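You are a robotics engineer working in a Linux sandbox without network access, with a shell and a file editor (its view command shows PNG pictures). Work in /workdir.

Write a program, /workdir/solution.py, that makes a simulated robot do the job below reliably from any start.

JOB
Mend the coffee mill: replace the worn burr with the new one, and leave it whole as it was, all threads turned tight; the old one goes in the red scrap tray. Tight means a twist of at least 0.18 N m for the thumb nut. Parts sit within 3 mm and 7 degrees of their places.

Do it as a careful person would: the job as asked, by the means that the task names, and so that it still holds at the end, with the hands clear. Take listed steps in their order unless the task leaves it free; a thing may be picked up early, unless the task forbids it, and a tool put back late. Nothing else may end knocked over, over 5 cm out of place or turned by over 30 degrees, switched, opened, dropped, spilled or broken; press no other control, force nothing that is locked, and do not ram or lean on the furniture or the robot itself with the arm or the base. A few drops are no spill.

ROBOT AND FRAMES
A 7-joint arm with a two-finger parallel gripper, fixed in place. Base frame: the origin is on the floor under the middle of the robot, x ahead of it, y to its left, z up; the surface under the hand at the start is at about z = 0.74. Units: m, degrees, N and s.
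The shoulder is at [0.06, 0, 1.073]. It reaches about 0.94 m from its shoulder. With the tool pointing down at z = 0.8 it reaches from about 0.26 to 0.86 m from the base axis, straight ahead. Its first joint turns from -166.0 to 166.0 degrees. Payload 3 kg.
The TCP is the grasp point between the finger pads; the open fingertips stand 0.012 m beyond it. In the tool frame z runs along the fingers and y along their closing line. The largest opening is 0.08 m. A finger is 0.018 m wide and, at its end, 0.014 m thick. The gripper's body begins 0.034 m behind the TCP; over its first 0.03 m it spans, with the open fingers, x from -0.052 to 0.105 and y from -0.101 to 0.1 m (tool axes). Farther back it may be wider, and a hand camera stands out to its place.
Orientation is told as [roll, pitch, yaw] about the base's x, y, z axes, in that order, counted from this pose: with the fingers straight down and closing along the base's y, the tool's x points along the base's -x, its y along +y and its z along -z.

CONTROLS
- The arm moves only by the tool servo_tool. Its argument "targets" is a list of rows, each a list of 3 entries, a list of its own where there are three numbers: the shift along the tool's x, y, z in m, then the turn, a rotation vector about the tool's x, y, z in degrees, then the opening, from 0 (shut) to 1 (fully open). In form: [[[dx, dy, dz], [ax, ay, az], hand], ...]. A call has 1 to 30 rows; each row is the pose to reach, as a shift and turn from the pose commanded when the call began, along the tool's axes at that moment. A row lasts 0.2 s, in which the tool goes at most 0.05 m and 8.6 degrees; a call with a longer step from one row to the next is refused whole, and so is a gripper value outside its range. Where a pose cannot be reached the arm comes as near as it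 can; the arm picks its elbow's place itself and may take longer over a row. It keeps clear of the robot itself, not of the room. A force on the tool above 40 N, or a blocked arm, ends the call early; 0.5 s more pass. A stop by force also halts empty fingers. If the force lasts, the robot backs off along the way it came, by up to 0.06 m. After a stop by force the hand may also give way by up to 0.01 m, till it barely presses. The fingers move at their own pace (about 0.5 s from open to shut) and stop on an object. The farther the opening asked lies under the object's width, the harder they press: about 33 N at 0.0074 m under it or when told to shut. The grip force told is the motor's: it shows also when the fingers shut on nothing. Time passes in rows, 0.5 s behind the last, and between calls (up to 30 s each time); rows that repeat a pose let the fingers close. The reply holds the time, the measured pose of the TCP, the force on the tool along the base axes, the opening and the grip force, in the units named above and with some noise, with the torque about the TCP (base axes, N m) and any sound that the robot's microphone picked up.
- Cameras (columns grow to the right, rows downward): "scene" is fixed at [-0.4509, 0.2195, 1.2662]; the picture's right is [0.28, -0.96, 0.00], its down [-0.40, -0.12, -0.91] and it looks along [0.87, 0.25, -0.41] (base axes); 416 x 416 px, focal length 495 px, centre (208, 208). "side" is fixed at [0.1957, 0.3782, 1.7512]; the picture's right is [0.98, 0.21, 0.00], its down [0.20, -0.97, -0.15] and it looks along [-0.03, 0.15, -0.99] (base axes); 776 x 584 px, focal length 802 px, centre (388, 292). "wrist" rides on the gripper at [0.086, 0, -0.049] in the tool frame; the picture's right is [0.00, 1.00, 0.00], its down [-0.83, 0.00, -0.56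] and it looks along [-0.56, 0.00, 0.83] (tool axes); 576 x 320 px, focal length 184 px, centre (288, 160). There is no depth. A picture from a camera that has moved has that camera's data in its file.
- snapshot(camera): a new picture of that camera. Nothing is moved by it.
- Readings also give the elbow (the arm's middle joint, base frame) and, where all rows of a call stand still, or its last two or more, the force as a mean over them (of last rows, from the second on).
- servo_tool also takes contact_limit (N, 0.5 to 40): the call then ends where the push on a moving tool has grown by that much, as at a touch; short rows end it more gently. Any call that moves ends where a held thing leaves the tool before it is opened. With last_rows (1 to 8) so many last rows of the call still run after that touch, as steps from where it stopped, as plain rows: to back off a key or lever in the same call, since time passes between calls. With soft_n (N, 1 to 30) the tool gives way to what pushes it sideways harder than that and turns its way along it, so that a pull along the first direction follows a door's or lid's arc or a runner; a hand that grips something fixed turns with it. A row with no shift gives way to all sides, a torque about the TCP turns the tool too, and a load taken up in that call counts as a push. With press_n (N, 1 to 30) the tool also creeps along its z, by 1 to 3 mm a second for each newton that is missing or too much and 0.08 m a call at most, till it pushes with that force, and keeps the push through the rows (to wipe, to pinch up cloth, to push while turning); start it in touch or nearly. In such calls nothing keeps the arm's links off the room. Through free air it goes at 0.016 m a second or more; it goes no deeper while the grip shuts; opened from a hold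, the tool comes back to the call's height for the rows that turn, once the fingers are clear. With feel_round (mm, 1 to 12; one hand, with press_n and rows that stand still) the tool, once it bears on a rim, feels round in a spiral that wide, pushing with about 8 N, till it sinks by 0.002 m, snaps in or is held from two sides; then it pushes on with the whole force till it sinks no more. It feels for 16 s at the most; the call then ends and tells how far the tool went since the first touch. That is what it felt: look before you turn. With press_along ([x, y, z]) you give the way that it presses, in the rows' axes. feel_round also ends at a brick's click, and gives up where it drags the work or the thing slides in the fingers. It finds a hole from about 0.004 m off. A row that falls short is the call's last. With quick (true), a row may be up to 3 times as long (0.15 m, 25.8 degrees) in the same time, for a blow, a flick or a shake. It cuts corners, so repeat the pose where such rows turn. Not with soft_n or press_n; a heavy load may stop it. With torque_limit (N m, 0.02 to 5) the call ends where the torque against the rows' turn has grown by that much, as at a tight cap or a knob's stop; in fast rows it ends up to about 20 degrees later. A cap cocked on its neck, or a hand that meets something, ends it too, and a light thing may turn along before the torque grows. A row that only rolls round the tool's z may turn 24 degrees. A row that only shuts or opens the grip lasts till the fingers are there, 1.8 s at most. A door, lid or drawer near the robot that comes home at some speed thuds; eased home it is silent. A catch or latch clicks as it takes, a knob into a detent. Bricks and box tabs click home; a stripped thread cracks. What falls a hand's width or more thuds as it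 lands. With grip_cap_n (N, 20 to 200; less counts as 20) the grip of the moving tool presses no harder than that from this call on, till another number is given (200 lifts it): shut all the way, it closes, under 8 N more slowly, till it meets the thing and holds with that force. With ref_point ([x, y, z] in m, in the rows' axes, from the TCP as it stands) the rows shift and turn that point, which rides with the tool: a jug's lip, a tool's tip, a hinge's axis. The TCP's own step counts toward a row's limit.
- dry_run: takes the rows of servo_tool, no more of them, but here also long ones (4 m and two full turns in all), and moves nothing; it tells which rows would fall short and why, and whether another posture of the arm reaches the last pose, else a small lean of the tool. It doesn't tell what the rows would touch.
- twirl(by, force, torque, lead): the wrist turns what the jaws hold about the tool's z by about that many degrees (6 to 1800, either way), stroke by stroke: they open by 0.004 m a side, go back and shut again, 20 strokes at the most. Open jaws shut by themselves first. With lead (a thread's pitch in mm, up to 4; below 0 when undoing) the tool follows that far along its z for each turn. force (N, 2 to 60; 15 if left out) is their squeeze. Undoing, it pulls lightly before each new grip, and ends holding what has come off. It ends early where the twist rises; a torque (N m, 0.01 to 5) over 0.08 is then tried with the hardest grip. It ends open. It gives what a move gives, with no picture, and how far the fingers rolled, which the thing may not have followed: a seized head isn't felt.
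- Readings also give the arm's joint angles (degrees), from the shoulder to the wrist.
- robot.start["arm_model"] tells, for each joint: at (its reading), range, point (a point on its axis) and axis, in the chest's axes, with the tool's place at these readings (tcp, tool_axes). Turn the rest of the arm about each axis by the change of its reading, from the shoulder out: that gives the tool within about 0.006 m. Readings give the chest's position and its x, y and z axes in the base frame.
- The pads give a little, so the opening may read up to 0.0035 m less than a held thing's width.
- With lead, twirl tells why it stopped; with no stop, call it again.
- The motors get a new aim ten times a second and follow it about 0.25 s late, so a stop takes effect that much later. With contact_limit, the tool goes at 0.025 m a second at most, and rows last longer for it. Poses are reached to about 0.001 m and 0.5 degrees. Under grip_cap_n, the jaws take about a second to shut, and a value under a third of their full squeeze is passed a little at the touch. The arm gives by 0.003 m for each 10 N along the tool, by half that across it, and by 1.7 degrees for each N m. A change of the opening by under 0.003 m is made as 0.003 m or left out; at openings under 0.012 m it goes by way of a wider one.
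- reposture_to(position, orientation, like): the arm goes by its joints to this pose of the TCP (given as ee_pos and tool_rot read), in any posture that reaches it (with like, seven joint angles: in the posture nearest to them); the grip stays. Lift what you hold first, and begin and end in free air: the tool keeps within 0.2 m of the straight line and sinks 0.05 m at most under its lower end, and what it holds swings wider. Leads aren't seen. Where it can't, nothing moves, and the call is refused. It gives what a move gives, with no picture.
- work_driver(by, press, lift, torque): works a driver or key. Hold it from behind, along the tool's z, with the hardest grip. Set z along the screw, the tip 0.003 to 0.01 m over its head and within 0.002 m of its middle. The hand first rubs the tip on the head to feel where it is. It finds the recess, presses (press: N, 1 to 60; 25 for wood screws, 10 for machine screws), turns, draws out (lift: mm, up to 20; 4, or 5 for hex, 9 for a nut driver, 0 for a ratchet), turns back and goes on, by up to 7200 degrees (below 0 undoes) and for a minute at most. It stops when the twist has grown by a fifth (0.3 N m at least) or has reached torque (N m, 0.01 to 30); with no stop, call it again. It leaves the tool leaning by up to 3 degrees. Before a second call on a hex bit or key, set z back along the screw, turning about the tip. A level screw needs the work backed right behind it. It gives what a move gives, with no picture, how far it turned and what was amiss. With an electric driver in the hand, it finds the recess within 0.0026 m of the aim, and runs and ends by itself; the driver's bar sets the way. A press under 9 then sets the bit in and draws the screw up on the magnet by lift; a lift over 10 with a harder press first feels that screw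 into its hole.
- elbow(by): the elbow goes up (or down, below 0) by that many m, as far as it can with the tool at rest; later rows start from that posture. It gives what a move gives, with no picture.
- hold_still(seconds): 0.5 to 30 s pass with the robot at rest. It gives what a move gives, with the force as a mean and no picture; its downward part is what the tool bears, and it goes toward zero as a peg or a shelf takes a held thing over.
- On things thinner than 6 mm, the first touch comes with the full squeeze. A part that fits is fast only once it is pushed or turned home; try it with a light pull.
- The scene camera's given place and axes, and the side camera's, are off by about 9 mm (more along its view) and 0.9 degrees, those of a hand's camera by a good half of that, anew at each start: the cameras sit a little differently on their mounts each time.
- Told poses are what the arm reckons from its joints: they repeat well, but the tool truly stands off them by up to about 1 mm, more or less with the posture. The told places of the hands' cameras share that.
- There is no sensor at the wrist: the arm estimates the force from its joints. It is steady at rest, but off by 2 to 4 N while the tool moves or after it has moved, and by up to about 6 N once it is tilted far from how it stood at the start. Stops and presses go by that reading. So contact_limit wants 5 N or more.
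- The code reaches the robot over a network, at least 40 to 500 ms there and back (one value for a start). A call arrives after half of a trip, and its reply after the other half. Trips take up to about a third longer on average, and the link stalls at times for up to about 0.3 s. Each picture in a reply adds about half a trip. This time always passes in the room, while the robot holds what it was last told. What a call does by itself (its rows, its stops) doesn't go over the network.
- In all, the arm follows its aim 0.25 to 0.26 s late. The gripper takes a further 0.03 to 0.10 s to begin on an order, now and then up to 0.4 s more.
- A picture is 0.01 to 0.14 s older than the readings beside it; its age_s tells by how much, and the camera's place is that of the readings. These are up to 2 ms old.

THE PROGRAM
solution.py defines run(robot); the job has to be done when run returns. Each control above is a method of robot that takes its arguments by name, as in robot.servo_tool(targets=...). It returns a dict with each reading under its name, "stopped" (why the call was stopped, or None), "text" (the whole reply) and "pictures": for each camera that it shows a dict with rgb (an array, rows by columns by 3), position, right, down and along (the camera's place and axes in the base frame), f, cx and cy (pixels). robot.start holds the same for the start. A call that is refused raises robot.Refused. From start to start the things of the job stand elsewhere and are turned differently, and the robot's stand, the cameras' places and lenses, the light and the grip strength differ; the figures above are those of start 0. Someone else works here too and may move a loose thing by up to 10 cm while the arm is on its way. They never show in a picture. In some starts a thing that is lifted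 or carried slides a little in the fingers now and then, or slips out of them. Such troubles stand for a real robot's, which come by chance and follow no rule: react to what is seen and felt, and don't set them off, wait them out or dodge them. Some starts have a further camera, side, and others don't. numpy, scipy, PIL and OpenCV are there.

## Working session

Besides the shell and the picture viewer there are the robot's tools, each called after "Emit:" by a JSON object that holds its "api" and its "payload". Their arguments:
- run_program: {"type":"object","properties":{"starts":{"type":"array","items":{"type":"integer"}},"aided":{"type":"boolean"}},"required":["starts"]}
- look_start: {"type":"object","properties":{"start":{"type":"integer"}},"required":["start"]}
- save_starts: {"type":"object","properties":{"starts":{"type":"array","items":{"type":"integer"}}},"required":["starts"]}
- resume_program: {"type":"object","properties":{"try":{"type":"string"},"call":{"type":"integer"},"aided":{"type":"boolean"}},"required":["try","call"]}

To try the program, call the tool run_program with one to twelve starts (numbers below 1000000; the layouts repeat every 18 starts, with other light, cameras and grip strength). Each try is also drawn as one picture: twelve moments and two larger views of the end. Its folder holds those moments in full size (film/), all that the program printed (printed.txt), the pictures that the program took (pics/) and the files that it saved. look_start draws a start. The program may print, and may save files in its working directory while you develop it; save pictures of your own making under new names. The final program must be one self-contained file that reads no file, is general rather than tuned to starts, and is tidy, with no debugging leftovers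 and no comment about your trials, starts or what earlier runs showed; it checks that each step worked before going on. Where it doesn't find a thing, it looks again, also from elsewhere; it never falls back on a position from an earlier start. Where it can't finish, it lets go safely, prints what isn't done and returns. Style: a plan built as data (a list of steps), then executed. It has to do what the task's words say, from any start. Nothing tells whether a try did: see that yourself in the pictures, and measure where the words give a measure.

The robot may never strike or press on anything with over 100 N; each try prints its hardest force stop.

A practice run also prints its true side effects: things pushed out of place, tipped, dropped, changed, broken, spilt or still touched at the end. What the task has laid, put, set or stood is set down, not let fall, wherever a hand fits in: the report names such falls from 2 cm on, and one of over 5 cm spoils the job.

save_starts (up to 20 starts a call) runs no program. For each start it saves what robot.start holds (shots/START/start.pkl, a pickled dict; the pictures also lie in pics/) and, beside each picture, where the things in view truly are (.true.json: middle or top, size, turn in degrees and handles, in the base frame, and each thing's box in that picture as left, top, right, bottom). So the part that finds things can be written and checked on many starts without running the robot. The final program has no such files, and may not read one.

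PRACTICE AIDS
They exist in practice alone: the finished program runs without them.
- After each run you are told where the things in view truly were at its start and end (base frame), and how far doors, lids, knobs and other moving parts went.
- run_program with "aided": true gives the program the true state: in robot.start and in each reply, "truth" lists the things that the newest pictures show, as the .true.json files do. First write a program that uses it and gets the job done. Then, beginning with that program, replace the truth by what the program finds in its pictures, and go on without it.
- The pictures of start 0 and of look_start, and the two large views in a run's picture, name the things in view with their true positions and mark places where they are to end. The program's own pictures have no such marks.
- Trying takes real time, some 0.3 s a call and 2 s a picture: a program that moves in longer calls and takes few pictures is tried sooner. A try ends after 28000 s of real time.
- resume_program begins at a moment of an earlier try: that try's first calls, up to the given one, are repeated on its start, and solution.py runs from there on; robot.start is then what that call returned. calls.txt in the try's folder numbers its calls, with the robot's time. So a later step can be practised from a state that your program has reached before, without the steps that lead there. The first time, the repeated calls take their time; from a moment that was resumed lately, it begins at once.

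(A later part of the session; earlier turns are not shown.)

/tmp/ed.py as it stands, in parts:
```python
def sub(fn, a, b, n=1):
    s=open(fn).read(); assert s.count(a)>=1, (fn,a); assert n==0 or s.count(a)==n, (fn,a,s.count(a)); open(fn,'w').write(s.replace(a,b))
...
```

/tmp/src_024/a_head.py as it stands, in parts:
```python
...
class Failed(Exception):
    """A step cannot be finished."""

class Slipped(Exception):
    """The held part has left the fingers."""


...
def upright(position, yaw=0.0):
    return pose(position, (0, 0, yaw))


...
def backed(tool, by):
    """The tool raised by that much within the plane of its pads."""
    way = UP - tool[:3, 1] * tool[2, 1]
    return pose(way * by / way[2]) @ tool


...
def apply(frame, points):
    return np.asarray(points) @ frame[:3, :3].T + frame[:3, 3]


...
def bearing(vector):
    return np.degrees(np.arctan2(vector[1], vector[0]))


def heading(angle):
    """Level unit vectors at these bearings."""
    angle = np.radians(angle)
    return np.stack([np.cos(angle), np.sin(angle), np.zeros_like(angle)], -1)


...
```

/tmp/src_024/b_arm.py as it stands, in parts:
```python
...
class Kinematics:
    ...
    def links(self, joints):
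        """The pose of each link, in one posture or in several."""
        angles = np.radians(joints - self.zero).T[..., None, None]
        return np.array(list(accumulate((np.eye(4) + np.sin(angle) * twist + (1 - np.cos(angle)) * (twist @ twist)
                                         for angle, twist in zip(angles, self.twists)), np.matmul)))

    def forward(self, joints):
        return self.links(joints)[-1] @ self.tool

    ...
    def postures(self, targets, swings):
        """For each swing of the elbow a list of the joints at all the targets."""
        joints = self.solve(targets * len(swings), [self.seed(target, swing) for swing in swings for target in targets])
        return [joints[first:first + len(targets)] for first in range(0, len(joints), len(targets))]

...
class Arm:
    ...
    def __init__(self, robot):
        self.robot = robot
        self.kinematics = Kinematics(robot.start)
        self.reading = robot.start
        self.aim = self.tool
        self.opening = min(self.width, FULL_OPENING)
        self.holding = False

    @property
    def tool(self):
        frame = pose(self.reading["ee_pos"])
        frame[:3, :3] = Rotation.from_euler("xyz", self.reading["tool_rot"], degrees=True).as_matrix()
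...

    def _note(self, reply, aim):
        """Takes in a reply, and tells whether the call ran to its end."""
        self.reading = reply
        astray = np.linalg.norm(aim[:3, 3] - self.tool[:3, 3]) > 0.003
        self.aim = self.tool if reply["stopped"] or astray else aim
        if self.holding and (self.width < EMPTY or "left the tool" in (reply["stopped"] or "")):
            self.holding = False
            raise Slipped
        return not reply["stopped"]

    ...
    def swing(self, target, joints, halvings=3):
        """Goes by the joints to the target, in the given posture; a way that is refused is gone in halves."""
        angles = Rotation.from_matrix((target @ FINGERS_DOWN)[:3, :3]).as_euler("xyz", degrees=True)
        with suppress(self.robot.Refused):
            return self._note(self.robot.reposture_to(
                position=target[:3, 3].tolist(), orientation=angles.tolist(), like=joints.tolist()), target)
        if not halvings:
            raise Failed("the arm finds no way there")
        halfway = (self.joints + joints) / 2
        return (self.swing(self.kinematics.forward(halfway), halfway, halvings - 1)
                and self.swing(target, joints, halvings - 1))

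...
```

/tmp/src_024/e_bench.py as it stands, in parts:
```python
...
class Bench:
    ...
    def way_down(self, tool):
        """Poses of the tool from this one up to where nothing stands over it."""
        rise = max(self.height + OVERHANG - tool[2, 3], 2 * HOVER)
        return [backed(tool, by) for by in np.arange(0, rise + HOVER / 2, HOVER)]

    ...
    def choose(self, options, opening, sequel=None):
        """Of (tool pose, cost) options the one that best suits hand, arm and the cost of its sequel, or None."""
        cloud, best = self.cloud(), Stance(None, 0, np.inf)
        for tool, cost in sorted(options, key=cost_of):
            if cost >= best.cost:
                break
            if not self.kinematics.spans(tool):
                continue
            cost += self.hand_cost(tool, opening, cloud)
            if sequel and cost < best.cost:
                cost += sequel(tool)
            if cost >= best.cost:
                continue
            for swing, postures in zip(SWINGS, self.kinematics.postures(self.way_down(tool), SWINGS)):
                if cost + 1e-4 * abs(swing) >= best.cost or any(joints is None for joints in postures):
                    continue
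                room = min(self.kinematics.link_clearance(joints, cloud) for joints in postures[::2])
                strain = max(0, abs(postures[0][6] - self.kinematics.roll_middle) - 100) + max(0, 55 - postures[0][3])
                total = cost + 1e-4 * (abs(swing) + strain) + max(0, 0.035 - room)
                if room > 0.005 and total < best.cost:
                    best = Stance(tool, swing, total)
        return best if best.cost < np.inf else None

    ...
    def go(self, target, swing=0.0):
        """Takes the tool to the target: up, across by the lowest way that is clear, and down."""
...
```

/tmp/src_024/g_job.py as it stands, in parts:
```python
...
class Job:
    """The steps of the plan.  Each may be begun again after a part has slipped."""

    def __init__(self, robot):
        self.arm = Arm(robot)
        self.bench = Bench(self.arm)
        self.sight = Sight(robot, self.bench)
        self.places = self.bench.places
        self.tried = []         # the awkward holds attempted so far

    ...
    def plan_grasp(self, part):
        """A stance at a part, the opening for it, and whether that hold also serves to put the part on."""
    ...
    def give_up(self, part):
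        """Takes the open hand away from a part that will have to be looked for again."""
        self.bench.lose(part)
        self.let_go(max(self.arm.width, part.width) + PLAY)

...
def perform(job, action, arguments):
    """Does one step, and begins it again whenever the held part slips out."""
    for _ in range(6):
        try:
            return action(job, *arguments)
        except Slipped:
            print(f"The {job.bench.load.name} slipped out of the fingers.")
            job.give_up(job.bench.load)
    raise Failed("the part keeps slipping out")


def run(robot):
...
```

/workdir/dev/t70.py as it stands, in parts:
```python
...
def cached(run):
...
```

```bash
cd /workdir/src; cat > /tmp/e5.py <<'EOF'
import sys; sys.path.insert(0,'/tmp')
from ed import *
sub('a_head.py','''class Slipped(Exception):''','''class Barred(Failed):
    """The robot refuses a posture; another one may do."""


class Slipped(Exception):''')
sub('b_arm.py','''        self.holding = False

    @property
    def tool(self):''','''        self.holding = False
        self.refused = []       # postures that the robot would not take

    @property
    def tool(self):''')
sub('b_arm.py','''    def _note(self, reply, aim):''','''    def can_take(self, joints):
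        """Whether there is such a posture, with its elbow away from those that were refused."""
        return joints is not None and all(np.abs(joints - refused)[:4].max() > 20 for refused in self.refused)

    def _note(self, reply, aim):''')
sub('b_arm.py','''            raise Failed("the arm finds no way there")''','''            self.refused.append(joints)
            raise Barred("the arm finds no way there")''')
sub('e_bench.py','''>= best.cost or any(joints is None for joints in postures):''','''>= best.cost or not all(map(self.arm.can_take, postures)):''')
sub('g_job.py','''    """Does one step, and begins it again whenever the held part slips out."""''','''    """Does one step, and begins it again whenever the held part slips out or a posture is refused."""''')
sub('g_job.py','''            job.give_up(job.bench.load)
    raise Failed("the part keeps slipping out")''','''            job.give_up(job.bench.load)
        except Barred:
            print("The robot refused a posture of the arm.")
    raise Failed("a step has gone wrong six times")''')
sub('g_job.py','''    """The steps of the plan.  Each may be begun again after a part has slipped."""''','''    """The steps of the plan.  Each may be begun again after a mishap."""''')
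EOF
python /tmp/e5.py; cd ../dev; export OMP_NUM_THREADS=1; cat > t103.py <<'EOF'
from t70 import *
job=cached('016_start54'); b=job.bench; K=b.kinematics; arm=job.arm
job.places[S.NEW_BURR]=b.seats[S.NEW_BURR]; job.places[S.NUT]=S.upright((.332,.721,.74))
job.places[S.CRANK]=S.upright(np.array((.212,.416,.74))-.0345*S.heading(-162),-162)
def swing(t,j): print('      swing',np.round(t[:3,3],3),np.round(j)); return True
arm.swing=swing
for k in range(3):
    t0=time.time(); st,op,ok=job.plan_grasp(S.CRANK); t=st.tool
    print(ok,np.round(t[:3,3],3),'yaw %.0f lean %.0f'%(S.bearing(-t[:3,0]),np.degrees(np.arcsin(t[2,0]))),st.swing,round(st.cost,3),'%.0fs'%(time.time()-t0))
    P=K.postures(b.way_down(t),[st.swing])[0]
    for j in P: print('   ',np.round(j),np.round(S.apply(K.links(j)[2],K.points[3]),2))
    if k: b.go(S.backed(t,S.HOVER),st.swing)
    arm.refused.append(P[1]); j=P[1]*.85+P[2]*.15; f=K.forward(j)
    arm.reading=dict(arm.reading,**{'joint angles':j,'ee_pos':f[:3,3],'tool_rot':S.Rotation.from_matrix((f@S.FINGERS_DOWN)[:3,:3]).as_euler('xyz',degrees=True),'grip_width':op})
EOF
python t103.py
```

```text
True [0.245 0.427 0.756] yaw -12 lean -10 -60 0.051 1s
    [142.  60. -60. 135.  79.  40.  34.] [-0.13  0.24  1.2 ]
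    [138.  38. -60. 141.  51.  29.  48.] [-0.06  0.2   1.3 ]
    [131.  13. -60. 145.   3.  27.  81.] [0.04 0.13 1.37]
    [128.  -4. -60. 144. -22.  39.  97.] [0.1  0.06 1.39]
    [130. -17. -60. 140. -32.  52. 104.] [0.15 0.   1.39]
False [0.249 0.424 0.757] yaw -30 lean -9 -30 0.023 24s
    [104.  31. -30. 140.  24.  16.  85.] [0.04 0.23 1.31]
    [100.  19. -30. 143.   1.  23. 100.] [0.07 0.17 1.35]
    [ 98.   8. -30. 143. -10.  32. 107.] [0.08 0.12 1.38]
    [ 98.  -2. -30. 142. -15.  42. 109.] [0.09 0.07 1.39]
    [ 99.  -9. -30. 139. -17.  52. 110.] [0.1  0.03 1.4 ]
      swing [0.244 0.426 0.989] [130. -15. -60. 140. -30.  52. 103.]
      swing [0.249 0.424 0.989] [ 99.  -8. -30. 139. -17.  50. 110.]
      swing [0.249 0.424 0.817] [100.  19. -30. 143.   1.  23. 100.]
False [0.173 0.406 0.764] yaw 165 lean 21 0 0.024 38s
    [ 75.  22.   0. 143. -57.  25. -35.] [0.11 0.19 1.33]
    [ 77.  11.   0. 148. -46.  30. -46.] [0.09 0.14 1.37]
    [ 79.   1.   0. 149. -37.  37. -55.] [0.08 0.09 1.39]
    [ 80.  -8.   0. 149. -30.  45. -62.] [0.07 0.04 1.4 ]
    [ 81. -15.   0. 146. -26.  54. -67.] [ 0.06 -0.    1.4 ]
      swing [0.248 0.425 0.991] [ 99.  -8. -30. 139. -17.  51. 110.]
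      swing [0.173 0.406 0.991] [ 81. -13.   0. 147. -27.  52. -66.]
      swing [0.173 0.406 0.824] [ 77.  11.   0. 148. -46.  30. -46.]
```

```bash
cd /workdir; cat src/*.py > solution.py; rm -rf /tmp/src_026; cp -r src /tmp/src_026; awk 'length>120' solution.py; python -c "import ast;ast.parse(open('solution.py').read())"; diff <(cat /tmp/src_024/*.py) solution.py
```

```text
24a25,28
> class Barred(Failed):
>     """The robot refuses a posture; another one may do."""
> 
> 
238a243
>         self.refused = []       # postures that the robot would not take
258a264,267
>     def can_take(self, joints):
>         """Whether there is such a posture, with its elbow away from those that were refused."""
>         return joints is not None and all(np.abs(joints - refused)[:4].max() > 20 for refused in self.refused)
> 
302c311,312
<             raise Failed("the arm finds no way there")
---
>             self.refused.append(joints)
>             raise Barred("the arm finds no way there")
962c972
<                 if cost + 1e-4 * abs(swing) >= best.cost or any(joints is None for joints in postures):
---
>                 if cost + 1e-4 * abs(swing) >= best.cost or not all(map(self.arm.can_take, postures)):
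1292c1302
<     """The steps of the plan.  Each may be begun again after a part has slipped."""
---
>     """The steps of the plan.  Each may be begun again after a mishap."""
1675c1685
<     """Does one step, and begins it again whenever the held part slips out."""
---
>     """Does one step, and begins it again whenever the held part slips out or a posture is refused."""
1682c1692,1694
<     raise Failed("the part keeps slipping out")
---
>         except Barred:
>             print("The robot refused a posture of the arm.")
>     raise Failed("a step has gone wrong six times")
```

Emit:
{"api": "run_program", "payload": {"starts": [126,137,138,139,140,141,142,143,144,145,146,147]}}

```text
start 126: the program ran to its end; ended at 819 s after 348 calls; force stops 0; side effects: none; picture: runs/026_start126/film.png
truly, at the start (base frame, m): new burr middle [0.363, 0.62, 0.762], turned -120.0 degrees; mill crank middle [0.221, 0.574, 0.882], turned -75.0 degrees; thumb nut middle [0.212, 0.608, 0.89], turned -135.0 degrees; worn burr middle [0.212, 0.608, 0.844], turned -135.0 degrees; scrap top [0.086, 0.515, 0.744], turned -53.0 degrees; fermenting jar leaflet middle [0.429, 0.42, 0.873], turned 45.0 degrees; lid insert middle [0.626, 0.286, 0.748], turned -135.0 degrees
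truly, at the end (base frame, m): new burr middle [0.212, 0.609, 0.844], turned 10.0 degrees; mill crank middle [0.221, 0.575, 0.882], turned -76.0 degrees; thumb nut middle [0.212, 0.608, 0.89], turned 76.0 degrees; worn burr middle [0.084, 0.515, 0.766], turned 142.0 degrees; scrap top [0.086, 0.515, 0.744], turned -53.0 degrees; red scrap tray middle [0.086, 0.515, 0.75], turned -53.0 degrees; fermenting jar leaflet middle [0.429, 0.42, 0.873], turned 45.0 degrees
The new burr slipped out of the fingers.
The mill has its new burr, and the worn one is in the scrap tray.

start 137: the program ran to its end; ended at 536 s after 291 calls; force stops 0; side effects: none; picture: runs/026_start137/film.png
truly, at the start (base frame, m): new burr middle [0.602, 0.192, 0.762], turned -90.0 degrees; mill crank middle [0.645, 0.291, 0.882], turned -75.0 degrees; thumb nut middle [0.636, 0.325, 0.89], turned -135.0 degrees; worn burr middle [0.636, 0.325, 0.844], turned -135.0 degrees; scrap top [0.491, 0.331, 0.744], turned -48.0 degrees
truly, at the end (base frame, m): new burr middle [0.637, 0.325, 0.844], turned -61.0 degrees; mill crank middle [0.645, 0.292, 0.882], turned -75.0 degrees; thumb nut middle [0.636, 0.325, 0.89], turned 59.0 degrees; worn burr middle [0.479, 0.349, 0.766], turned 176.0 degrees; scrap top [0.491, 0.331, 0.744], turned -48.0 degrees; red scrap tray middle [0.491, 0.331, 0.75], turned -48.0 degrees
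The mill has its new burr, and the worn one is in the scrap tray.

start 138: the program ran to its end; ended at 640 s after 345 calls; force stops 0; side effects: none; picture: runs/026_start138/film.png
truly, at the start (base frame, m): new burr middle [0.758, -0.088, 0.762], turned -154.0 degrees; mill crank middle [0.7, 0.012, 0.882], turned -30.0 degrees; thumb nut middle [0.67, 0.03, 0.89], turned -90.0 degrees; worn burr middle [0.67, 0.03, 0.844], turned -90.0 degrees; scrap top [0.656, -0.134, 0.744], turned -2.0 degrees
truly, at the end (base frame, m): new burr middle [0.67, 0.03, 0.844], turned -167.0 degrees; mill crank middle [0.7, 0.013, 0.882], turned -30.0 degrees; thumb nut middle [0.67, 0.03, 0.89], turned -110.0 degrees; worn burr middle [0.655, -0.132, 0.766], turned 13.0 degrees; scrap top [0.656, -0.134, 0.744], turned -2.0 degrees; red scrap tray middle [0.656, -0.134, 0.75], turned -2.0 degrees; fermenting jar leaflet middle [0.956, 0.05, 0.873], turned 90.0 degrees
The worn burr slipped out of the fingers.
The thumb nut slipped out of the fingers.
The mill has its new burr, and the worn one is in the scrap tray.

start 139: the program ran to its end; ended at 680 s after 328 calls; force stops 0; side effects: none; picture: runs/026_start139/film.png
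truly, at the start (base frame, m): new burr middle [0.25, 0.575, 0.762], turned 71.0 degrees; mill crank middle [0.451, 0.61, 0.882], turned 15.0 degrees; thumb nut middle [0.417, 0.601, 0.89], turned -45.0 degrees; worn burr middle [0.417, 0.601, 0.844], turned -45.0 degrees; scrap top [0.55, 0.527, 0.744], turned 50.0 degrees
truly, at the end (base frame, m): new burr middle [0.417, 0.602, 0.844], turned 177.0 degrees; mill crank middle [0.45, 0.61, 0.882], turned 15.0 degrees; thumb nut middle [0.417, 0.601, 0.89], turned 13.0 degrees; worn burr middle [0.551, 0.53, 0.766], turned 64.0 degrees; scrap top [0.55, 0.527, 0.744], turned 50.0 degrees; red scrap tray middle [0.55, 0.527, 0.75], turned 50.0 degrees; fermenting jar leaflet middle [0.605, 0.818, 0.873], turned 135.0 degrees
The worn burr slipped out of the fingers.
The mill has its new burr, and the worn one is in the scrap tray.

start 140: the program ran to its end; ended at 744 s after 372 calls; force stops 0; side effects: none; picture: runs/026_start140/film.png
truly, at the start (base frame, m): new burr middle [0.3, 0.525, 0.762], turned -76.0 degrees; mill crank middle [0.486, 0.575, 0.882], turned 15.0 degrees; thumb nut middle [0.452, 0.566, 0.89], turned -45.0 degrees; worn burr middle [0.452, 0.566, 0.844], turned -45.0 degrees; scrap top [0.583, 0.466, 0.744], turned -32.0 degrees
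truly, at the end (base frame, m): new burr middle [0.452, 0.566, 0.844], turned -31.0 degrees; mill crank middle [0.486, 0.575, 0.882], turned 15.0 degrees; thumb nut middle [0.452, 0.566, 0.89], turned -119.0 degrees; worn burr middle [0.583, 0.47, 0.766], turned 30.0 degrees; scrap top [0.583, 0.466, 0.744], turned -32.0 degrees; red scrap tray middle [0.583, 0.466, 0.75], turned -32.0 degrees; fermenting jar leaflet middle [0.641, 0.783, 0.873], turned 135.0 degrees
The thumb nut slipped out of the fingers.
The thumb nut slipped out of the fingers.
The mill has its new burr, and the worn one is in the scrap tray.

start 141: the program ran to its end; ended at 20 s after 25 calls; force stops 0; side effects: none; picture: runs/026_start141/film.png
truly, at the start (base frame, m): new burr middle [0.595, 0.618, 0.762], turned -123.0 degrees; mill crank middle [0.451, 0.61, 0.882], turned 15.0 degrees; thumb nut middle [0.417, 0.601, 0.89], turned -45.0 degrees; worn burr middle [0.417, 0.601, 0.844], turned -45.0 degrees; scrap top [0.45, 0.433, 0.744], turned 58.0 degrees
truly, at the end (base frame, m): new burr middle [0.595, 0.618, 0.762], turned -123.0 degrees; mill crank middle [0.451, 0.61, 0.882], turned 15.0 degrees; thumb nut middle [0.417, 0.601, 0.89], turned -45.0 degrees; worn burr middle [0.417, 0.601, 0.844], turned -45.0 degrees; scrap top [0.45, 0.433, 0.744], turned 58.0 degrees
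The robot refused a posture of the arm.
The robot refused a posture of the arm.
The robot refused a posture of the arm.
The robot refused a posture of the arm.
The robot refused a posture of the arm.
The robot refused a posture of the arm.
Stopped, as a step has gone wrong six times. Not done: look over the mill and its table; unscrew the thumb nut; lay the thumb nut aside; lay the crank aside; stand the worn burr in the scrap tray; put the new burr on; put the crank on; put the thumb nut on; run the thumb nut down; tighten the thumb nut; check the mill; check the scrap tray.
The hand is not clear, as 1.1375 is not a number from 0 to 1.

start 142: the program ran to its end; ended at 683 s after 314 calls; force stops 0; side effects: none; picture: runs/026_start142/film.png
truly, at the start (base frame, m): new burr middle [0.382, 0.555, 0.762], turned -108.0 degrees; mill crank middle [0.486, 0.646, 0.882], turned 15.0 degrees; thumb nut middle [0.452, 0.637, 0.89], turned -45.0 degrees; worn burr middle [0.452, 0.637, 0.844], turned -45.0 degrees; scrap top [0.566, 0.593, 0.748], turned 40.0 degrees
truly, at the end (base frame, m): new burr middle [0.453, 0.636, 0.844], turned -21.0 degrees; mill crank middle [0.486, 0.645, 0.882], turned 14.0 degrees; thumb nut middle [0.452, 0.637, 0.89], turned -91.0 degrees; worn burr middle [0.577, 0.584, 0.769], turned 85.0 degrees; scrap top [0.566, 0.592, 0.748], turned 39.0 degrees; red scrap tray middle [0.566, 0.592, 0.754], turned 39.0 degrees; fermenting jar leaflet middle [0.641, 0.853, 0.873], turned 135.0 degrees
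The mill has its new burr, and the worn one is in the scrap tray.

start 143: the program ran to its end; ended at 864 s after 237 calls; force stops 0; side effects: none; picture: runs/026_start143/film.png
truly, at the start (base frame, m): new burr middle [0.291, 0.536, 0.762], turned -163.0 degrees; mill crank middle [0.451, 0.61, 0.882], turned 15.0 degrees; thumb nut middle [0.417, 0.601, 0.89], turned -45.0 degrees; worn burr middle [0.417, 0.601, 0.844], turned -45.0 degrees; scrap top [0.285, 0.753, 0.744], turned 5.0 degrees
truly, at the end (base frame, m): new burr middle [0.291, 0.536, 0.762], turned -163.0 degrees; mill crank middle [0.428, 0.565, 0.855], turned 63.0 degrees; thumb nut middle [0.577, 0.582, 0.747], turned -24.0 degrees; worn burr middle [0.417, 0.601, 0.844], turned -44.0 degrees; scrap top [0.285, 0.753, 0.744], turned 5.0 degrees
The crank slipped out of the fingers.
The crank slipped out of the fingers.
Stopped, as the crank is nowhere to be seen. Not done: lay the crank aside; stand the worn burr in the scrap tray; put the new burr on; put the crank on; put the thumb nut on; run the thumb nut down; tighten the thumb nut; check the mill; check the scrap tray.

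start 144: the program ran to its end; ended at 545 s after 290 calls; force stops 0; side effects: none; picture: runs/026_start144/film.png
truly, at the start (base frame, m): new burr middle [0.363, 0.62, 0.762], turned -120.0 degrees; mill crank middle [0.221, 0.574, 0.882], turned -75.0 degrees; thumb nut middle [0.212, 0.608, 0.89], turned -135.0 degrees; worn burr middle [0.212, 0.608, 0.844], turned -135.0 degrees; scrap top [0.085, 0.515, 0.744], turned -53.0 degrees; red scrap tray middle [0.085, 0.515, 0.75], turned -53.0 degrees; fermenting jar leaflet middle [0.429, 0.42, 0.873], turned 45.0 degrees
truly, at the end (base frame, m): new burr middle [0.212, 0.608, 0.844], turned -30.0 degrees; mill crank middle [0.22, 0.575, 0.882], turned -76.0 degrees; thumb nut middle [0.212, 0.608, 0.89], turned 72.0 degrees; worn burr middle [0.085, 0.516, 0.766], turned -144.0 degrees; scrap top [0.085, 0.515, 0.744], turned -53.0 degrees; red scrap tray middle [0.085, 0.515, 0.75], turned -53.0 degrees; fermenting jar leaflet middle [0.429, 0.42, 0.873], turned 45.0 degrees
The mill has its new burr, and the worn one is in the scrap tray.

start 145: the program ran to its end; ended at 582 s after 294 calls; force stops 0; side effects: none; picture: runs/026_start145/film.png
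truly, at the start (base frame, m): new burr middle [0.348, 0.66, 0.762], turned 91.0 degrees; mill crank middle [0.557, 0.575, 0.882], turned 15.0 degrees; thumb nut middle [0.523, 0.566, 0.89], turned -45.0 degrees; worn burr middle [0.523, 0.566, 0.844], turned -45.0 degrees; scrap top [0.581, 0.413, 0.744], turned 24.0 degrees
truly, at the end (base frame, m): new burr middle [0.523, 0.566, 0.844], turned -149.0 degrees; mill crank middle [0.557, 0.574, 0.882], turned 14.0 degrees; thumb nut middle [0.523, 0.566, 0.89], turned 142.0 degrees; worn burr middle [0.582, 0.414, 0.766], turned -22.0 degrees; scrap top [0.581, 0.413, 0.744], turned 24.0 degrees; red scrap tray middle [0.581, 0.413, 0.75], turned 24.0 degrees
The mill has its new burr, and the worn one is in the scrap tray.

start 146: the program ran to its end; ended at 587 s after 292 calls; force stops 0; side effects: none; picture: runs/026_start146/film.png
truly, at the start (base frame, m): new burr middle [0.542, 0.48, 0.762], turned 87.0 degrees; mill crank middle [0.416, 0.504, 0.882], turned 15.0 degrees; thumb nut middle [0.382, 0.495, 0.89], turned -45.0 degrees; worn burr middle [0.382, 0.495, 0.844], turned -45.0 degrees; scrap top [0.444, 0.337, 0.744], turned 11.0 degrees; red scrap tray middle [0.444, 0.337, 0.75], turned 11.0 degrees
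truly, at the end (base frame, m): new burr middle [0.382, 0.495, 0.844], turned -49.0 degrees; mill crank middle [0.415, 0.503, 0.882], turned 13.0 degrees; thumb nut middle [0.382, 0.495, 0.89], turned -35.0 degrees; worn burr middle [0.447, 0.339, 0.766], turned -34.0 degrees; scrap top [0.444, 0.337, 0.744], turned 11.0 degrees; red scrap tray middle [0.444, 0.337, 0.75], turned 11.0 degrees
The mill has its new burr, and the worn one is in the scrap tray.

start 147: the program ran to its end; ended at 687 s after 333 calls; force stops 0; side effects: none; picture: runs/026_start147/film.png
truly, at the start (base frame, m): new burr middle [0.554, -0.684, 0.762], turned -97.0 degrees; mill crank middle [0.575, -0.557, 0.882], turned -75.0 degrees; thumb nut middle [0.566, -0.523, 0.89], turned -135.0 degrees; worn burr middle [0.566, -0.523, 0.844], turned -135.0 degrees; scrap top [0.407, -0.519, 0.744], turned -47.0 degrees; red scrap tray middle [0.407, -0.519, 0.75], turned -47.0 degrees
truly, at the end (base frame, m): new burr middle [0.566, -0.524, 0.844], turned -157.0 degrees; mill crank middle [0.574, -0.557, 0.882], turned -76.0 degrees; thumb nut middle [0.566, -0.523, 0.89], turned -171.0 degrees; worn burr middle [0.408, -0.521, 0.766], turned 162.0 degrees; scrap top [0.407, -0.519, 0.744], turned -47.0 degrees; red scrap tray middle [0.407, -0.519, 0.75], turned -47.0 degrees
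The mill has its new burr, and the worn one is in the scrap tray.
```

```bash
cd /workdir/runs; cat 026_start141/calls.txt; cat 026_start141/pics/000_wrist.json; echo; tail -150 026_start143/calls.txt | awk '{printf "%s:%s:%s ", $1,$2,substr($4,1,3)}'; ls 026_start143/pics | grep png | tr '\n' ' '
```

```text
{"position": [-0.1345, 0.4051, 1.1338], "right": [-0.0003, 1.0, 0.0015], "down": [0.827, -0.0006, 0.5622], "along": [0.5622, 0.0014, -0.827], "f": 184.0, "cx": 288.0, "cy": 160.0, "age_s": 0.026}
88:183.0:ser 89:183.1:sna 90:184.6:ser 91:187.5:ser 92:188.9:ser 93:190.8:ser 94:196.1:rep 95:197.3:rep 96:197.5:sna 97:199.2:ser 98:201.3:ser 99:202.6:ser 100:204.0:ser 101:205.9:ser 102:207.2:rep 103:211.8:rep 104:212.7:rep 105:212.8:sna 106:215.1:ser 107:218.0:ser 108:219.2:ser 109:222.1:ser 110:223.3:ser 111:224.8:ser 112:226.2:rep 113:227.2:rep 114:227.3:sna 115:231.0:rep 116:231.8:rep 117:232.0:sna 118:235.7:rep 119:236.5:rep 120:236.7:sna 121:267.8:ser 122:273.5:rep 123:274.4:rep 124:275.4:ser 125:278.3:ser 126:279.6:ser 127:281.5:ser 128:282.7:ser 129:284.2:ser 130:286.0:rep 131:286.2:sna 132:289.9:rep 133:290.0:sna 134:293.6:rep 135:294.5:rep 136:294.7:sna 137:326.4:rep 138:327.6:rep 139:327.8:sna 140:331.5:rep 141:332.4:rep 142:332.5:sna 143:336.2:rep 144:337.0:rep 145:337.2:sna 146:368.4:rep 147:370.6:rep 148:370.7:sna 149:374.4:rep 150:375.2:rep 151:375.4:sna 152:379.0:rep 153:379.9:rep 154:380.0:sna 155:411.5:rep 156:411.7:sna 157:415.4:rep 158:415.5:sna 159:419.2:rep 160:420.1:rep 161:420.2:sna 162:452.4:rep 163:453.6:rep 164:453.7:sna 165:457.4:rep 166:457.6:sna 167:461.2:rep 168:462.1:rep 169:462.2:sna 170:493.8:rep 171:494.7:rep 172:494.8:sna 173:498.5:rep 174:498.6:sna 175:502.3:rep 176:502.5:sna 177:533.6:rep 178:535.5:rep 179:535.6:sna 180:539.4:rep 181:540.2:rep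 182:540.3:sna 183:544.1:rep 184:544.3:sna 185:575.6:rep 186:576.5:rep 187:576.6:sna 188:580.3:rep 189:580.5:sna 190:584.2:rep 191:584.3:sna 192:616.4:rep 193:616.6:sna 194:620.5:rep 195:621.4:rep 196:621.5:sna 197:625.3:rep 198:625.4:sna 199:656.8:rep 200:657.0:sna 201:660.7:rep 202:660.8:sna 203:664.5:rep 204:664.7:sna 205:696.9:rep 206:697.8:rep 207:698.0:sna 208:701.6:rep 209:702.5:rep 210:702.6:sna 211:706.4:rep 212:706.5:sna 213:738.6:rep 214:739.4:rep 215:739.6:sna 216:743.2:rep 217:744.1:rep 218:744.2:sna 219:748.0:rep 220:748.1:sna 221:779.3:rep 222:779.5:sna 223:783.2:rep 224:783.3:sna 225:787.1:rep 226:788.0:rep 227:788.1:sna 228:821.2:rep 229:821.4:sna 230:825.0:rep 231:825.9:rep 232:826.0:sna 233:829.7:rep 234:830.6:rep 235:830.8:sna 236:862.1:ser 237:863.8:ser 000_scene.png 000_side.png 000_wrist.png 004_wrist.png 008_wrist.png 011_wrist.png 015_wrist.png 019_wrist.png 023_wrist.png 026_wrist.png 036_wrist.png 044_wrist.png 051_wrist.png 059_wrist.png 066_wrist.png 074_wrist.png 081_wrist.png 088_wrist.png 095_wrist.png 102_wrist.png 109_wrist.png 117_wrist.png 128_wrist.png 138_wrist.png 141_wrist.png 145_wrist.png 158_wrist.png 160_wrist.png 163_wrist.png 167_wrist.png 170_wrist.png 173_wrist.png 177_wrist.png 180_wrist.png 183_wrist.png 186_wrist.png 188_wrist.png 191_wrist.png 195_wrist.png 197_wrist.png 200_wrist.png 204_wrist.png 206_wrist.png 208_wrist.png 212_wrist.png 215_wrist.png 217_wrist.png 221_wrist.png 223_wrist.png 225_wrist.png 228_wrist.png 231_wrist.png 233_wrist.png 236_wrist.png 238_wrist.png 240_wrist.png 244_wrist.png 247_wrist.png 249_wrist.png 253_wrist.png 256_wrist.png 258_wrist.png 261_wrist.png 263_wrist.png 266_wrist.png 269_wrist.png 272_wrist.png 275_wrist.png cat: 026_start141/calls.txt: No such file or directory
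```

View /workdir/runs/026_start141/film.png

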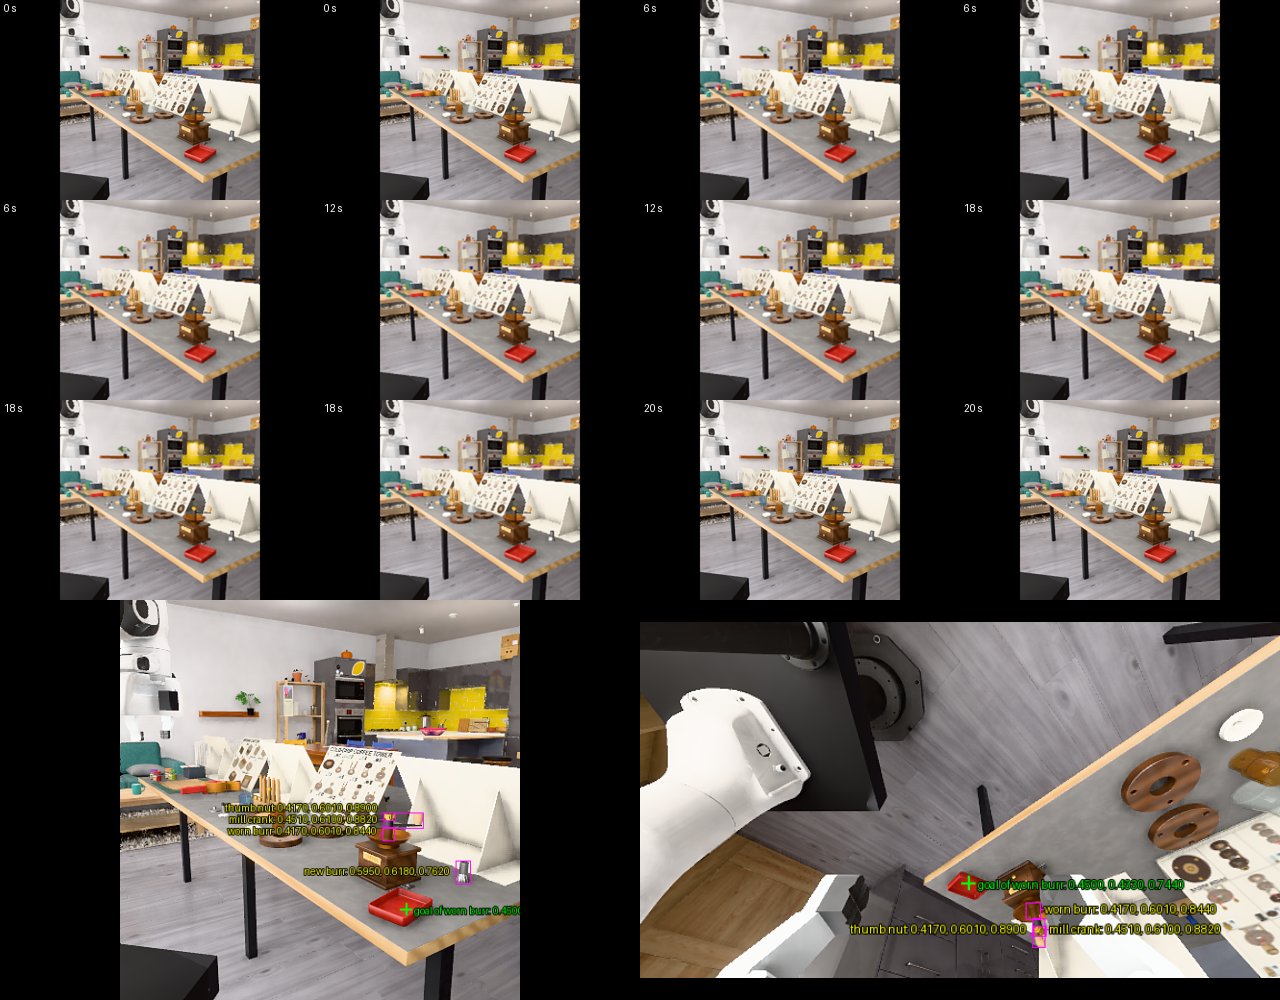

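Emit:
{"api": "save_starts", "payload": {"starts": [141]}}

```text
shots/141: start.pkl, pics/000_scene.true.json, pics/000_wrist.true.json, pics/000_side.true.json
```

View /workdir/runs/026_start143/film.png

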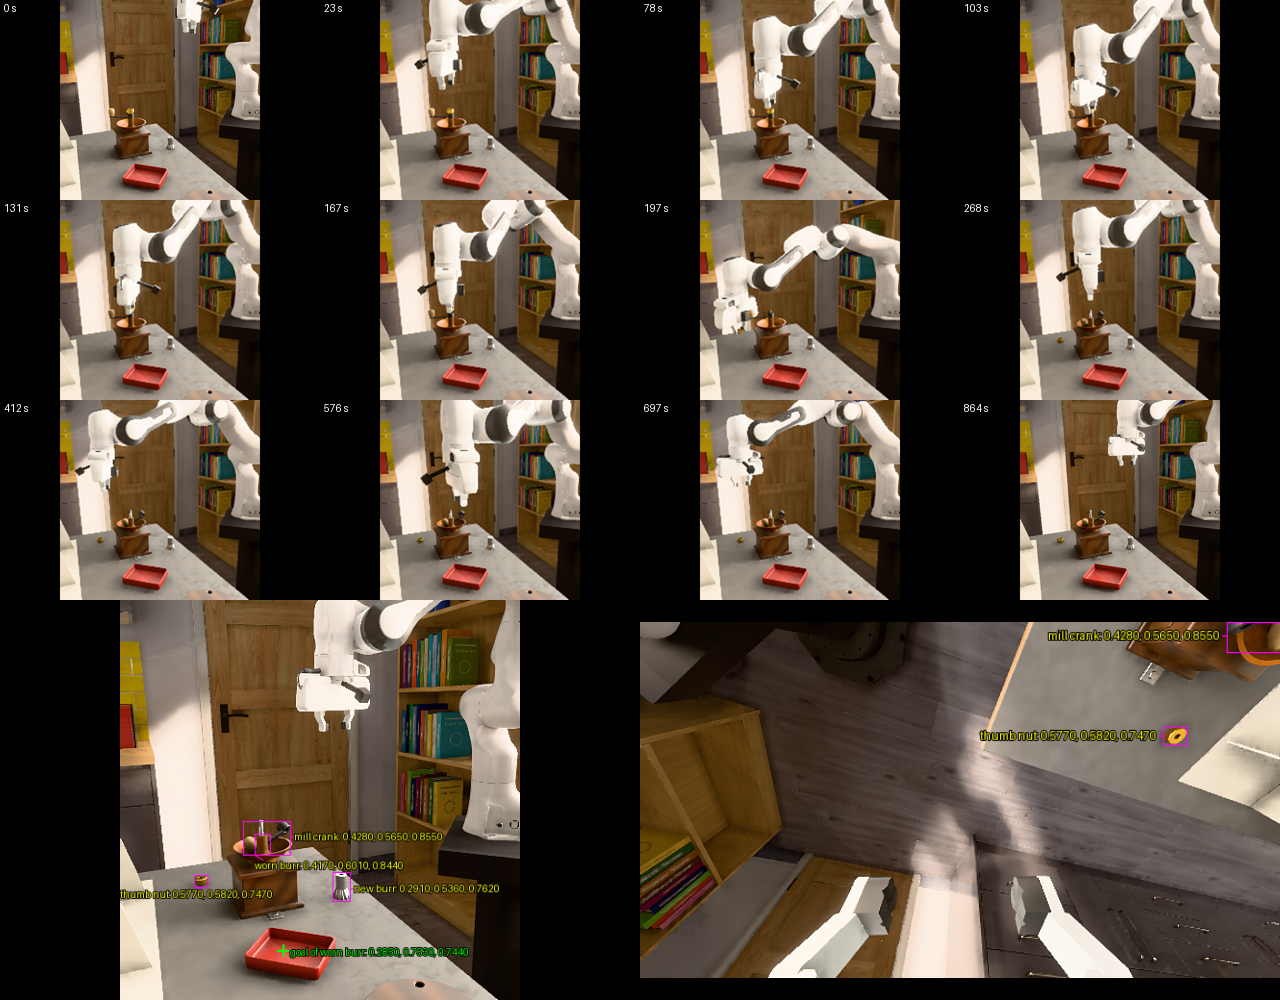

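```bash
cd /workdir; cat src/b_arm.py; wc -l src/*
```

```text
# ----------------------------------------------------------------------------- the arm

FULL_OPENING = 0.08
FINGERTIP = 0.012
EMPTY = 0.009           # an opening under which the fingers hold nothing, or only the spindle
LEAST_BENDS = (-np.inf,) * 3 + (42, -np.inf, 15, -np.inf)      # keep elbow and wrist from going straight
HAND_BOXES = (((-0.031, -0.103, -0.125), (0.031, 0.103, -0.035)),      # body
              ((-0.053, -0.020, -0.075), (-0.030, 0.020, -0.034)),     # block on its back
              ((0.030, -0.020, -0.095), (0.115, 0.020, -0.036)),       # camera
              ((-0.045, -0.095, -0.165), (0.045, 0.045, -0.105)))      # flange


def finger_boxes(opening):
    half = opening / 2
    boxes = []
    for near, far, thick in ((-0.010, FINGERTIP, 0.016), (-0.036, -0.010, 0.028)):
        boxes.append(((-0.011, half, near), (0.011, half + thick, far)))
        boxes.append(((-0.011, -half - thick, near), (0.011, -half, far)))
    return tuple(boxes)


class Kinematics:
    """The arm's joints, and its links as capsules."""

    def __init__(self, start):
        model = start["arm_model"]
        chest = pose(start["chest position"])
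        chest[:3, :3] = np.transpose(start["chest axes"])
        self.zero = np.array(model["at"])
        self.low, self.high = np.transpose(model["range"])
        self.points = apply(chest, model["point"])
        self.axes = np.array(model["axis"]) @ chest[:3, :3].T
        self.axes /= np.linalg.norm(self.axes, axis=1, keepdims=True)
        self.twists = np.zeros((7, 4, 4))
        self.twists[:, :3, :3] = np.cross(np.eye(3), self.axes[:, None])
        self.twists[:, :3, 3] = np.cross(self.points, self.axes)
        tool = pose(model["tcp"])
        tool[:3, :3] = Rotation.from_matrix(np.transpose(model["tool_axes"])).as_matrix()
        self.tool = chest @ tool
        self.shoulder = self.points[1]
        self.roll_middle = (self.low[6] + self.high[6]) / 2
        elbow, wrist = self.points[3], self.points[5]
        hinge, forearm, side, down = self.axes[3:]
        head = self.points[6] + down * ((wrist - self.points[6]) @ down)
        self.head, self.neck = apply(inverse(self.tool), head), np.linalg.norm(head - wrist)
        self.length = np.linalg.norm(elbow - self.shoulder) + np.linalg.norm(wrist - elbow)
        self.capsules = ((2, self.shoulder, elbow, 0.075),
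                         (3, elbow - 0.05 * hinge, elbow + 0.05 * hinge, 0.07),
                         (3, elbow, wrist - 0.2 * forearm, 0.075),
                         (4, wrist - 0.2 * forearm, wrist + 0.085 * side, 0.058),
                         (5, wrist, head, 0.065),
                         (5, head - 0.04 * down, head + 0.05 * down, 0.052))

    def links(self, joints):
        """The pose of each link, in one posture or in several."""
        angles = np.radians(joints - self.zero).T[..., None, None]
        return np.array(list(accumulate((np.eye(4) + np.sin(angle) * twist + (1 - np.cos(angle)) * (twist @ twist)
                                         for angle, twist in zip(angles, self.twists)), np.matmul)))

    def forward(self, joints):
        return self.links(joints)[-1] @ self.tool

    def spans(self, target):
        """Whether the stretched arm is long enough for the target."""
        x, y, z = apply(inverse(target), self.shoulder) - self.head
        return np.hypot(np.hypot(x, y) - self.neck, z) < self.length

    def solve(self, targets, seeds):
        """For each target the joints that reach it with its seed's third joint, or None."""
        targets, joints, free = np.array(targets), np.array(seeds, float), [0, 1, 3, 4, 5, 6]
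        for _ in range(30):
            links = self.links(joints)
            tools = links[-1] @ self.tool
            errors = np.c_[(targets - tools)[:, :3, 3], 0.3 * np.radians(turn_of(targets @ inverse(tools)))]
            met = np.linalg.norm(errors, axis=1) < 2e-4
            if met.all():
                break
            twists = (links @ self.twists[:, None] @ inverse(links))[free].swapaxes(0, 1)
            jacobians = np.dstack([(twists @ tools[:, None])[..., :3, 3], 0.3 * twists[..., [2, 0, 1], [1, 2, 0]]])
            steps = np.degrees(np.linalg.solve(jacobians @ jacobians.swapaxes(1, 2) + 1e-4 * np.eye(6),
                                               jacobians @ errors[..., None])[..., 0])
            joints[:, free] += steps * 25 / np.abs(steps).max(1, keepdims=True, initial=25)
        met &= np.all((joints > np.maximum(self.low + 8, LEAST_BENDS)) & (joints < self.high - 8), 1)
        return [posture if good else None for posture, good in zip(joints, met)]

    def seed(self, target, swing):
        """Rough joints for the target, with the elbow up and swung sideways by about that much."""
        azimuth = bearing(target[:3, 3] - self.shoulder)
        roll = wrap(azimuth - bearing(target[:3, 1]) + 90 - self.roll_middle) + self.roll_middle
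        return azimuth - swing / 2, 20, swing, 100, 0, 60, roll

    def postures(self, targets, swings):
        """For each swing of the elbow a list of the joints at all the targets."""
        joints = self.solve(targets * len(swings), [self.seed(target, swing) for swing in swings for target in targets])
        return [joints[first:first + len(targets)] for first in range(0, len(joints), len(targets))]

    def link_clearance(self, joints, cloud):
        links, nearest = self.links(joints), np.inf
        for link, a, b, radius in self.capsules:
            a, b = apply(links[link], [a, b])
            offsets = cloud.T - a[:, None]
            along = np.clip((b - a) @ offsets / np.sum((b - a) ** 2), 0, 1)
            nearest = min(nearest, np.sqrt(np.sum((offsets - np.outer(b - a, along)) ** 2, 0).min()) - radius)
        return nearest


def clearance(tool, boxes, cloud, ample=0.035):
    """The least distance, up to an ample one, from boxes that ride with the tool to the points of a cloud."""
    low, high = np.transpose(boxes, (1, 0, 2))[..., None]
    local = tool[:3, :3].T @ cloud.T - (tool[:3, 3] @ tool[:3, :3])[:, None]
    local = local.compress(np.all((local > low.min(0) - ample) & (local < high.max(0) + ample), 0), 1)
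    outside = np.maximum(np.maximum(low - local, local - high), 0)
    return np.sqrt(np.sum(outside ** 2, 1).min(initial=ample ** 2))


class Arm:
    """The robot's controls in terms of poses in the base frame."""

    def __init__(self, robot):
        self.robot = robot
        self.kinematics = Kinematics(robot.start)
        self.reading = robot.start
        self.aim = self.tool
        self.opening = min(self.width, FULL_OPENING)
        self.holding = False
        self.refused = []       # postures that the robot would not take

    @property
    def tool(self):
        frame = pose(self.reading["ee_pos"])
        frame[:3, :3] = Rotation.from_euler("xyz", self.reading["tool_rot"], degrees=True).as_matrix()
        return frame @ FINGERS_DOWN

    @property
    def joints(self):
        return np.array(self.reading["joint angles"])

    @property
    def width(self):
        return self.reading["grip_width"]

    @property
    def twist(self):
        """The torque about the upright that acts on the tool."""
        return self.reading["ft_torque"][2]

    def can_take(self, joints):
        """Whether there is such a posture, with its elbow away from those that were refused."""
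        return joints is not None and all(np.abs(joints - refused)[:4].max() > 20 for refused in self.refused)

    def _note(self, reply, aim):
        """Takes in a reply, and tells whether the call ran to its end."""
        self.reading = reply
        astray = np.linalg.norm(aim[:3, 3] - self.tool[:3, 3]) > 0.003
        self.aim = self.tool if reply["stopped"] or astray else aim
        if self.holding and (self.width < EMPTY or "left the tool" in (reply["stopped"] or "")):
            self.holding = False
            raise Slipped
        return not reply["stopped"]

    def rows(self, rows, **options):
        """Runs rows of (shift, turn, opening), given in the tool's axes."""
        targets = [[np.asarray(shift, float).tolist(), np.asarray(turn, float).tolist(), opening / FULL_OPENING]
                   for shift, turn, opening in rows]
        self.opening = rows[-1][2]
        return self._note(self.robot.servo_tool(targets=targets, **options), self.aim @ pose(*rows[-1][:2]))

    def line(self, target, step=0.025, **options):
        """Moves straight to the target; False if something stopped the tool on the way."""
        change = inverse(self.aim) @ target
        shift, turn = change[:3, 3], turn_of(change)
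        count = int(np.clip(np.ceil(max(np.linalg.norm(shift) / step, np.linalg.norm(turn) / 7)), 1, 29))
        shares = np.minimum(np.arange(1, count + 2) / count, 1)
        return self.rows([(shift * share, turn * share, self.opening) for share in shares], **options)

    def roll(self, angle, rise=0.0):
        """Turns the upright tool about its axis, anticlockwise as seen from above."""
        count = int(np.ceil(abs(angle) / 20))
        shares = np.minimum(np.arange(1, count + 2) / count, 1)
        return self.rows([(-UP * rise * share, -UP * angle * share, self.opening) for share in shares])

    def feel_down(self, radius):
        """Presses the load down, and feels round in a spiral till it sinks."""
        self.rows([((0, 0, 0), (0, 0, 0), self.opening)] * 10, press_n=8, feel_round=radius * 1000,
                  press_along=(-UP @ self.aim[:3, :3]).tolist())

    def swing(self, target, joints, halvings=3):
        """Goes by the joints to the target, in the given posture; a way that is refused is gone in halves."""
        angles = Rotation.from_matrix((target @ FINGERS_DOWN)[:3, :3]).as_euler("xyz", degrees=True)
        with suppress(self.robot.Refused):
            return self._note(self.robot.reposture_to(
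                position=target[:3, 3].tolist(), orientation=angles.tolist(), like=joints.tolist()), target)
        if not halvings:
            self.refused.append(joints)
            raise Barred("the arm finds no way there")
        halfway = (self.joints + joints) / 2
        return (self.swing(self.kinematics.forward(halfway), halfway, halvings - 1)
                and self.swing(target, joints, halvings - 1))

    def set_fingers(self, opening, **options):
        self.holding = False
        self.rows([((0, 0, 0), (0, 0, 0), opening)] * 2, **options)

  116 src/a_head.py
  204 src/b_arm.py
  135 src/c_shapes.py
   93 src/c_things.py
  314 src/d_vision.py
  156 src/e_bench.py
  203 src/f_sight.py
  489 src/g_job.py
 1710 total
```

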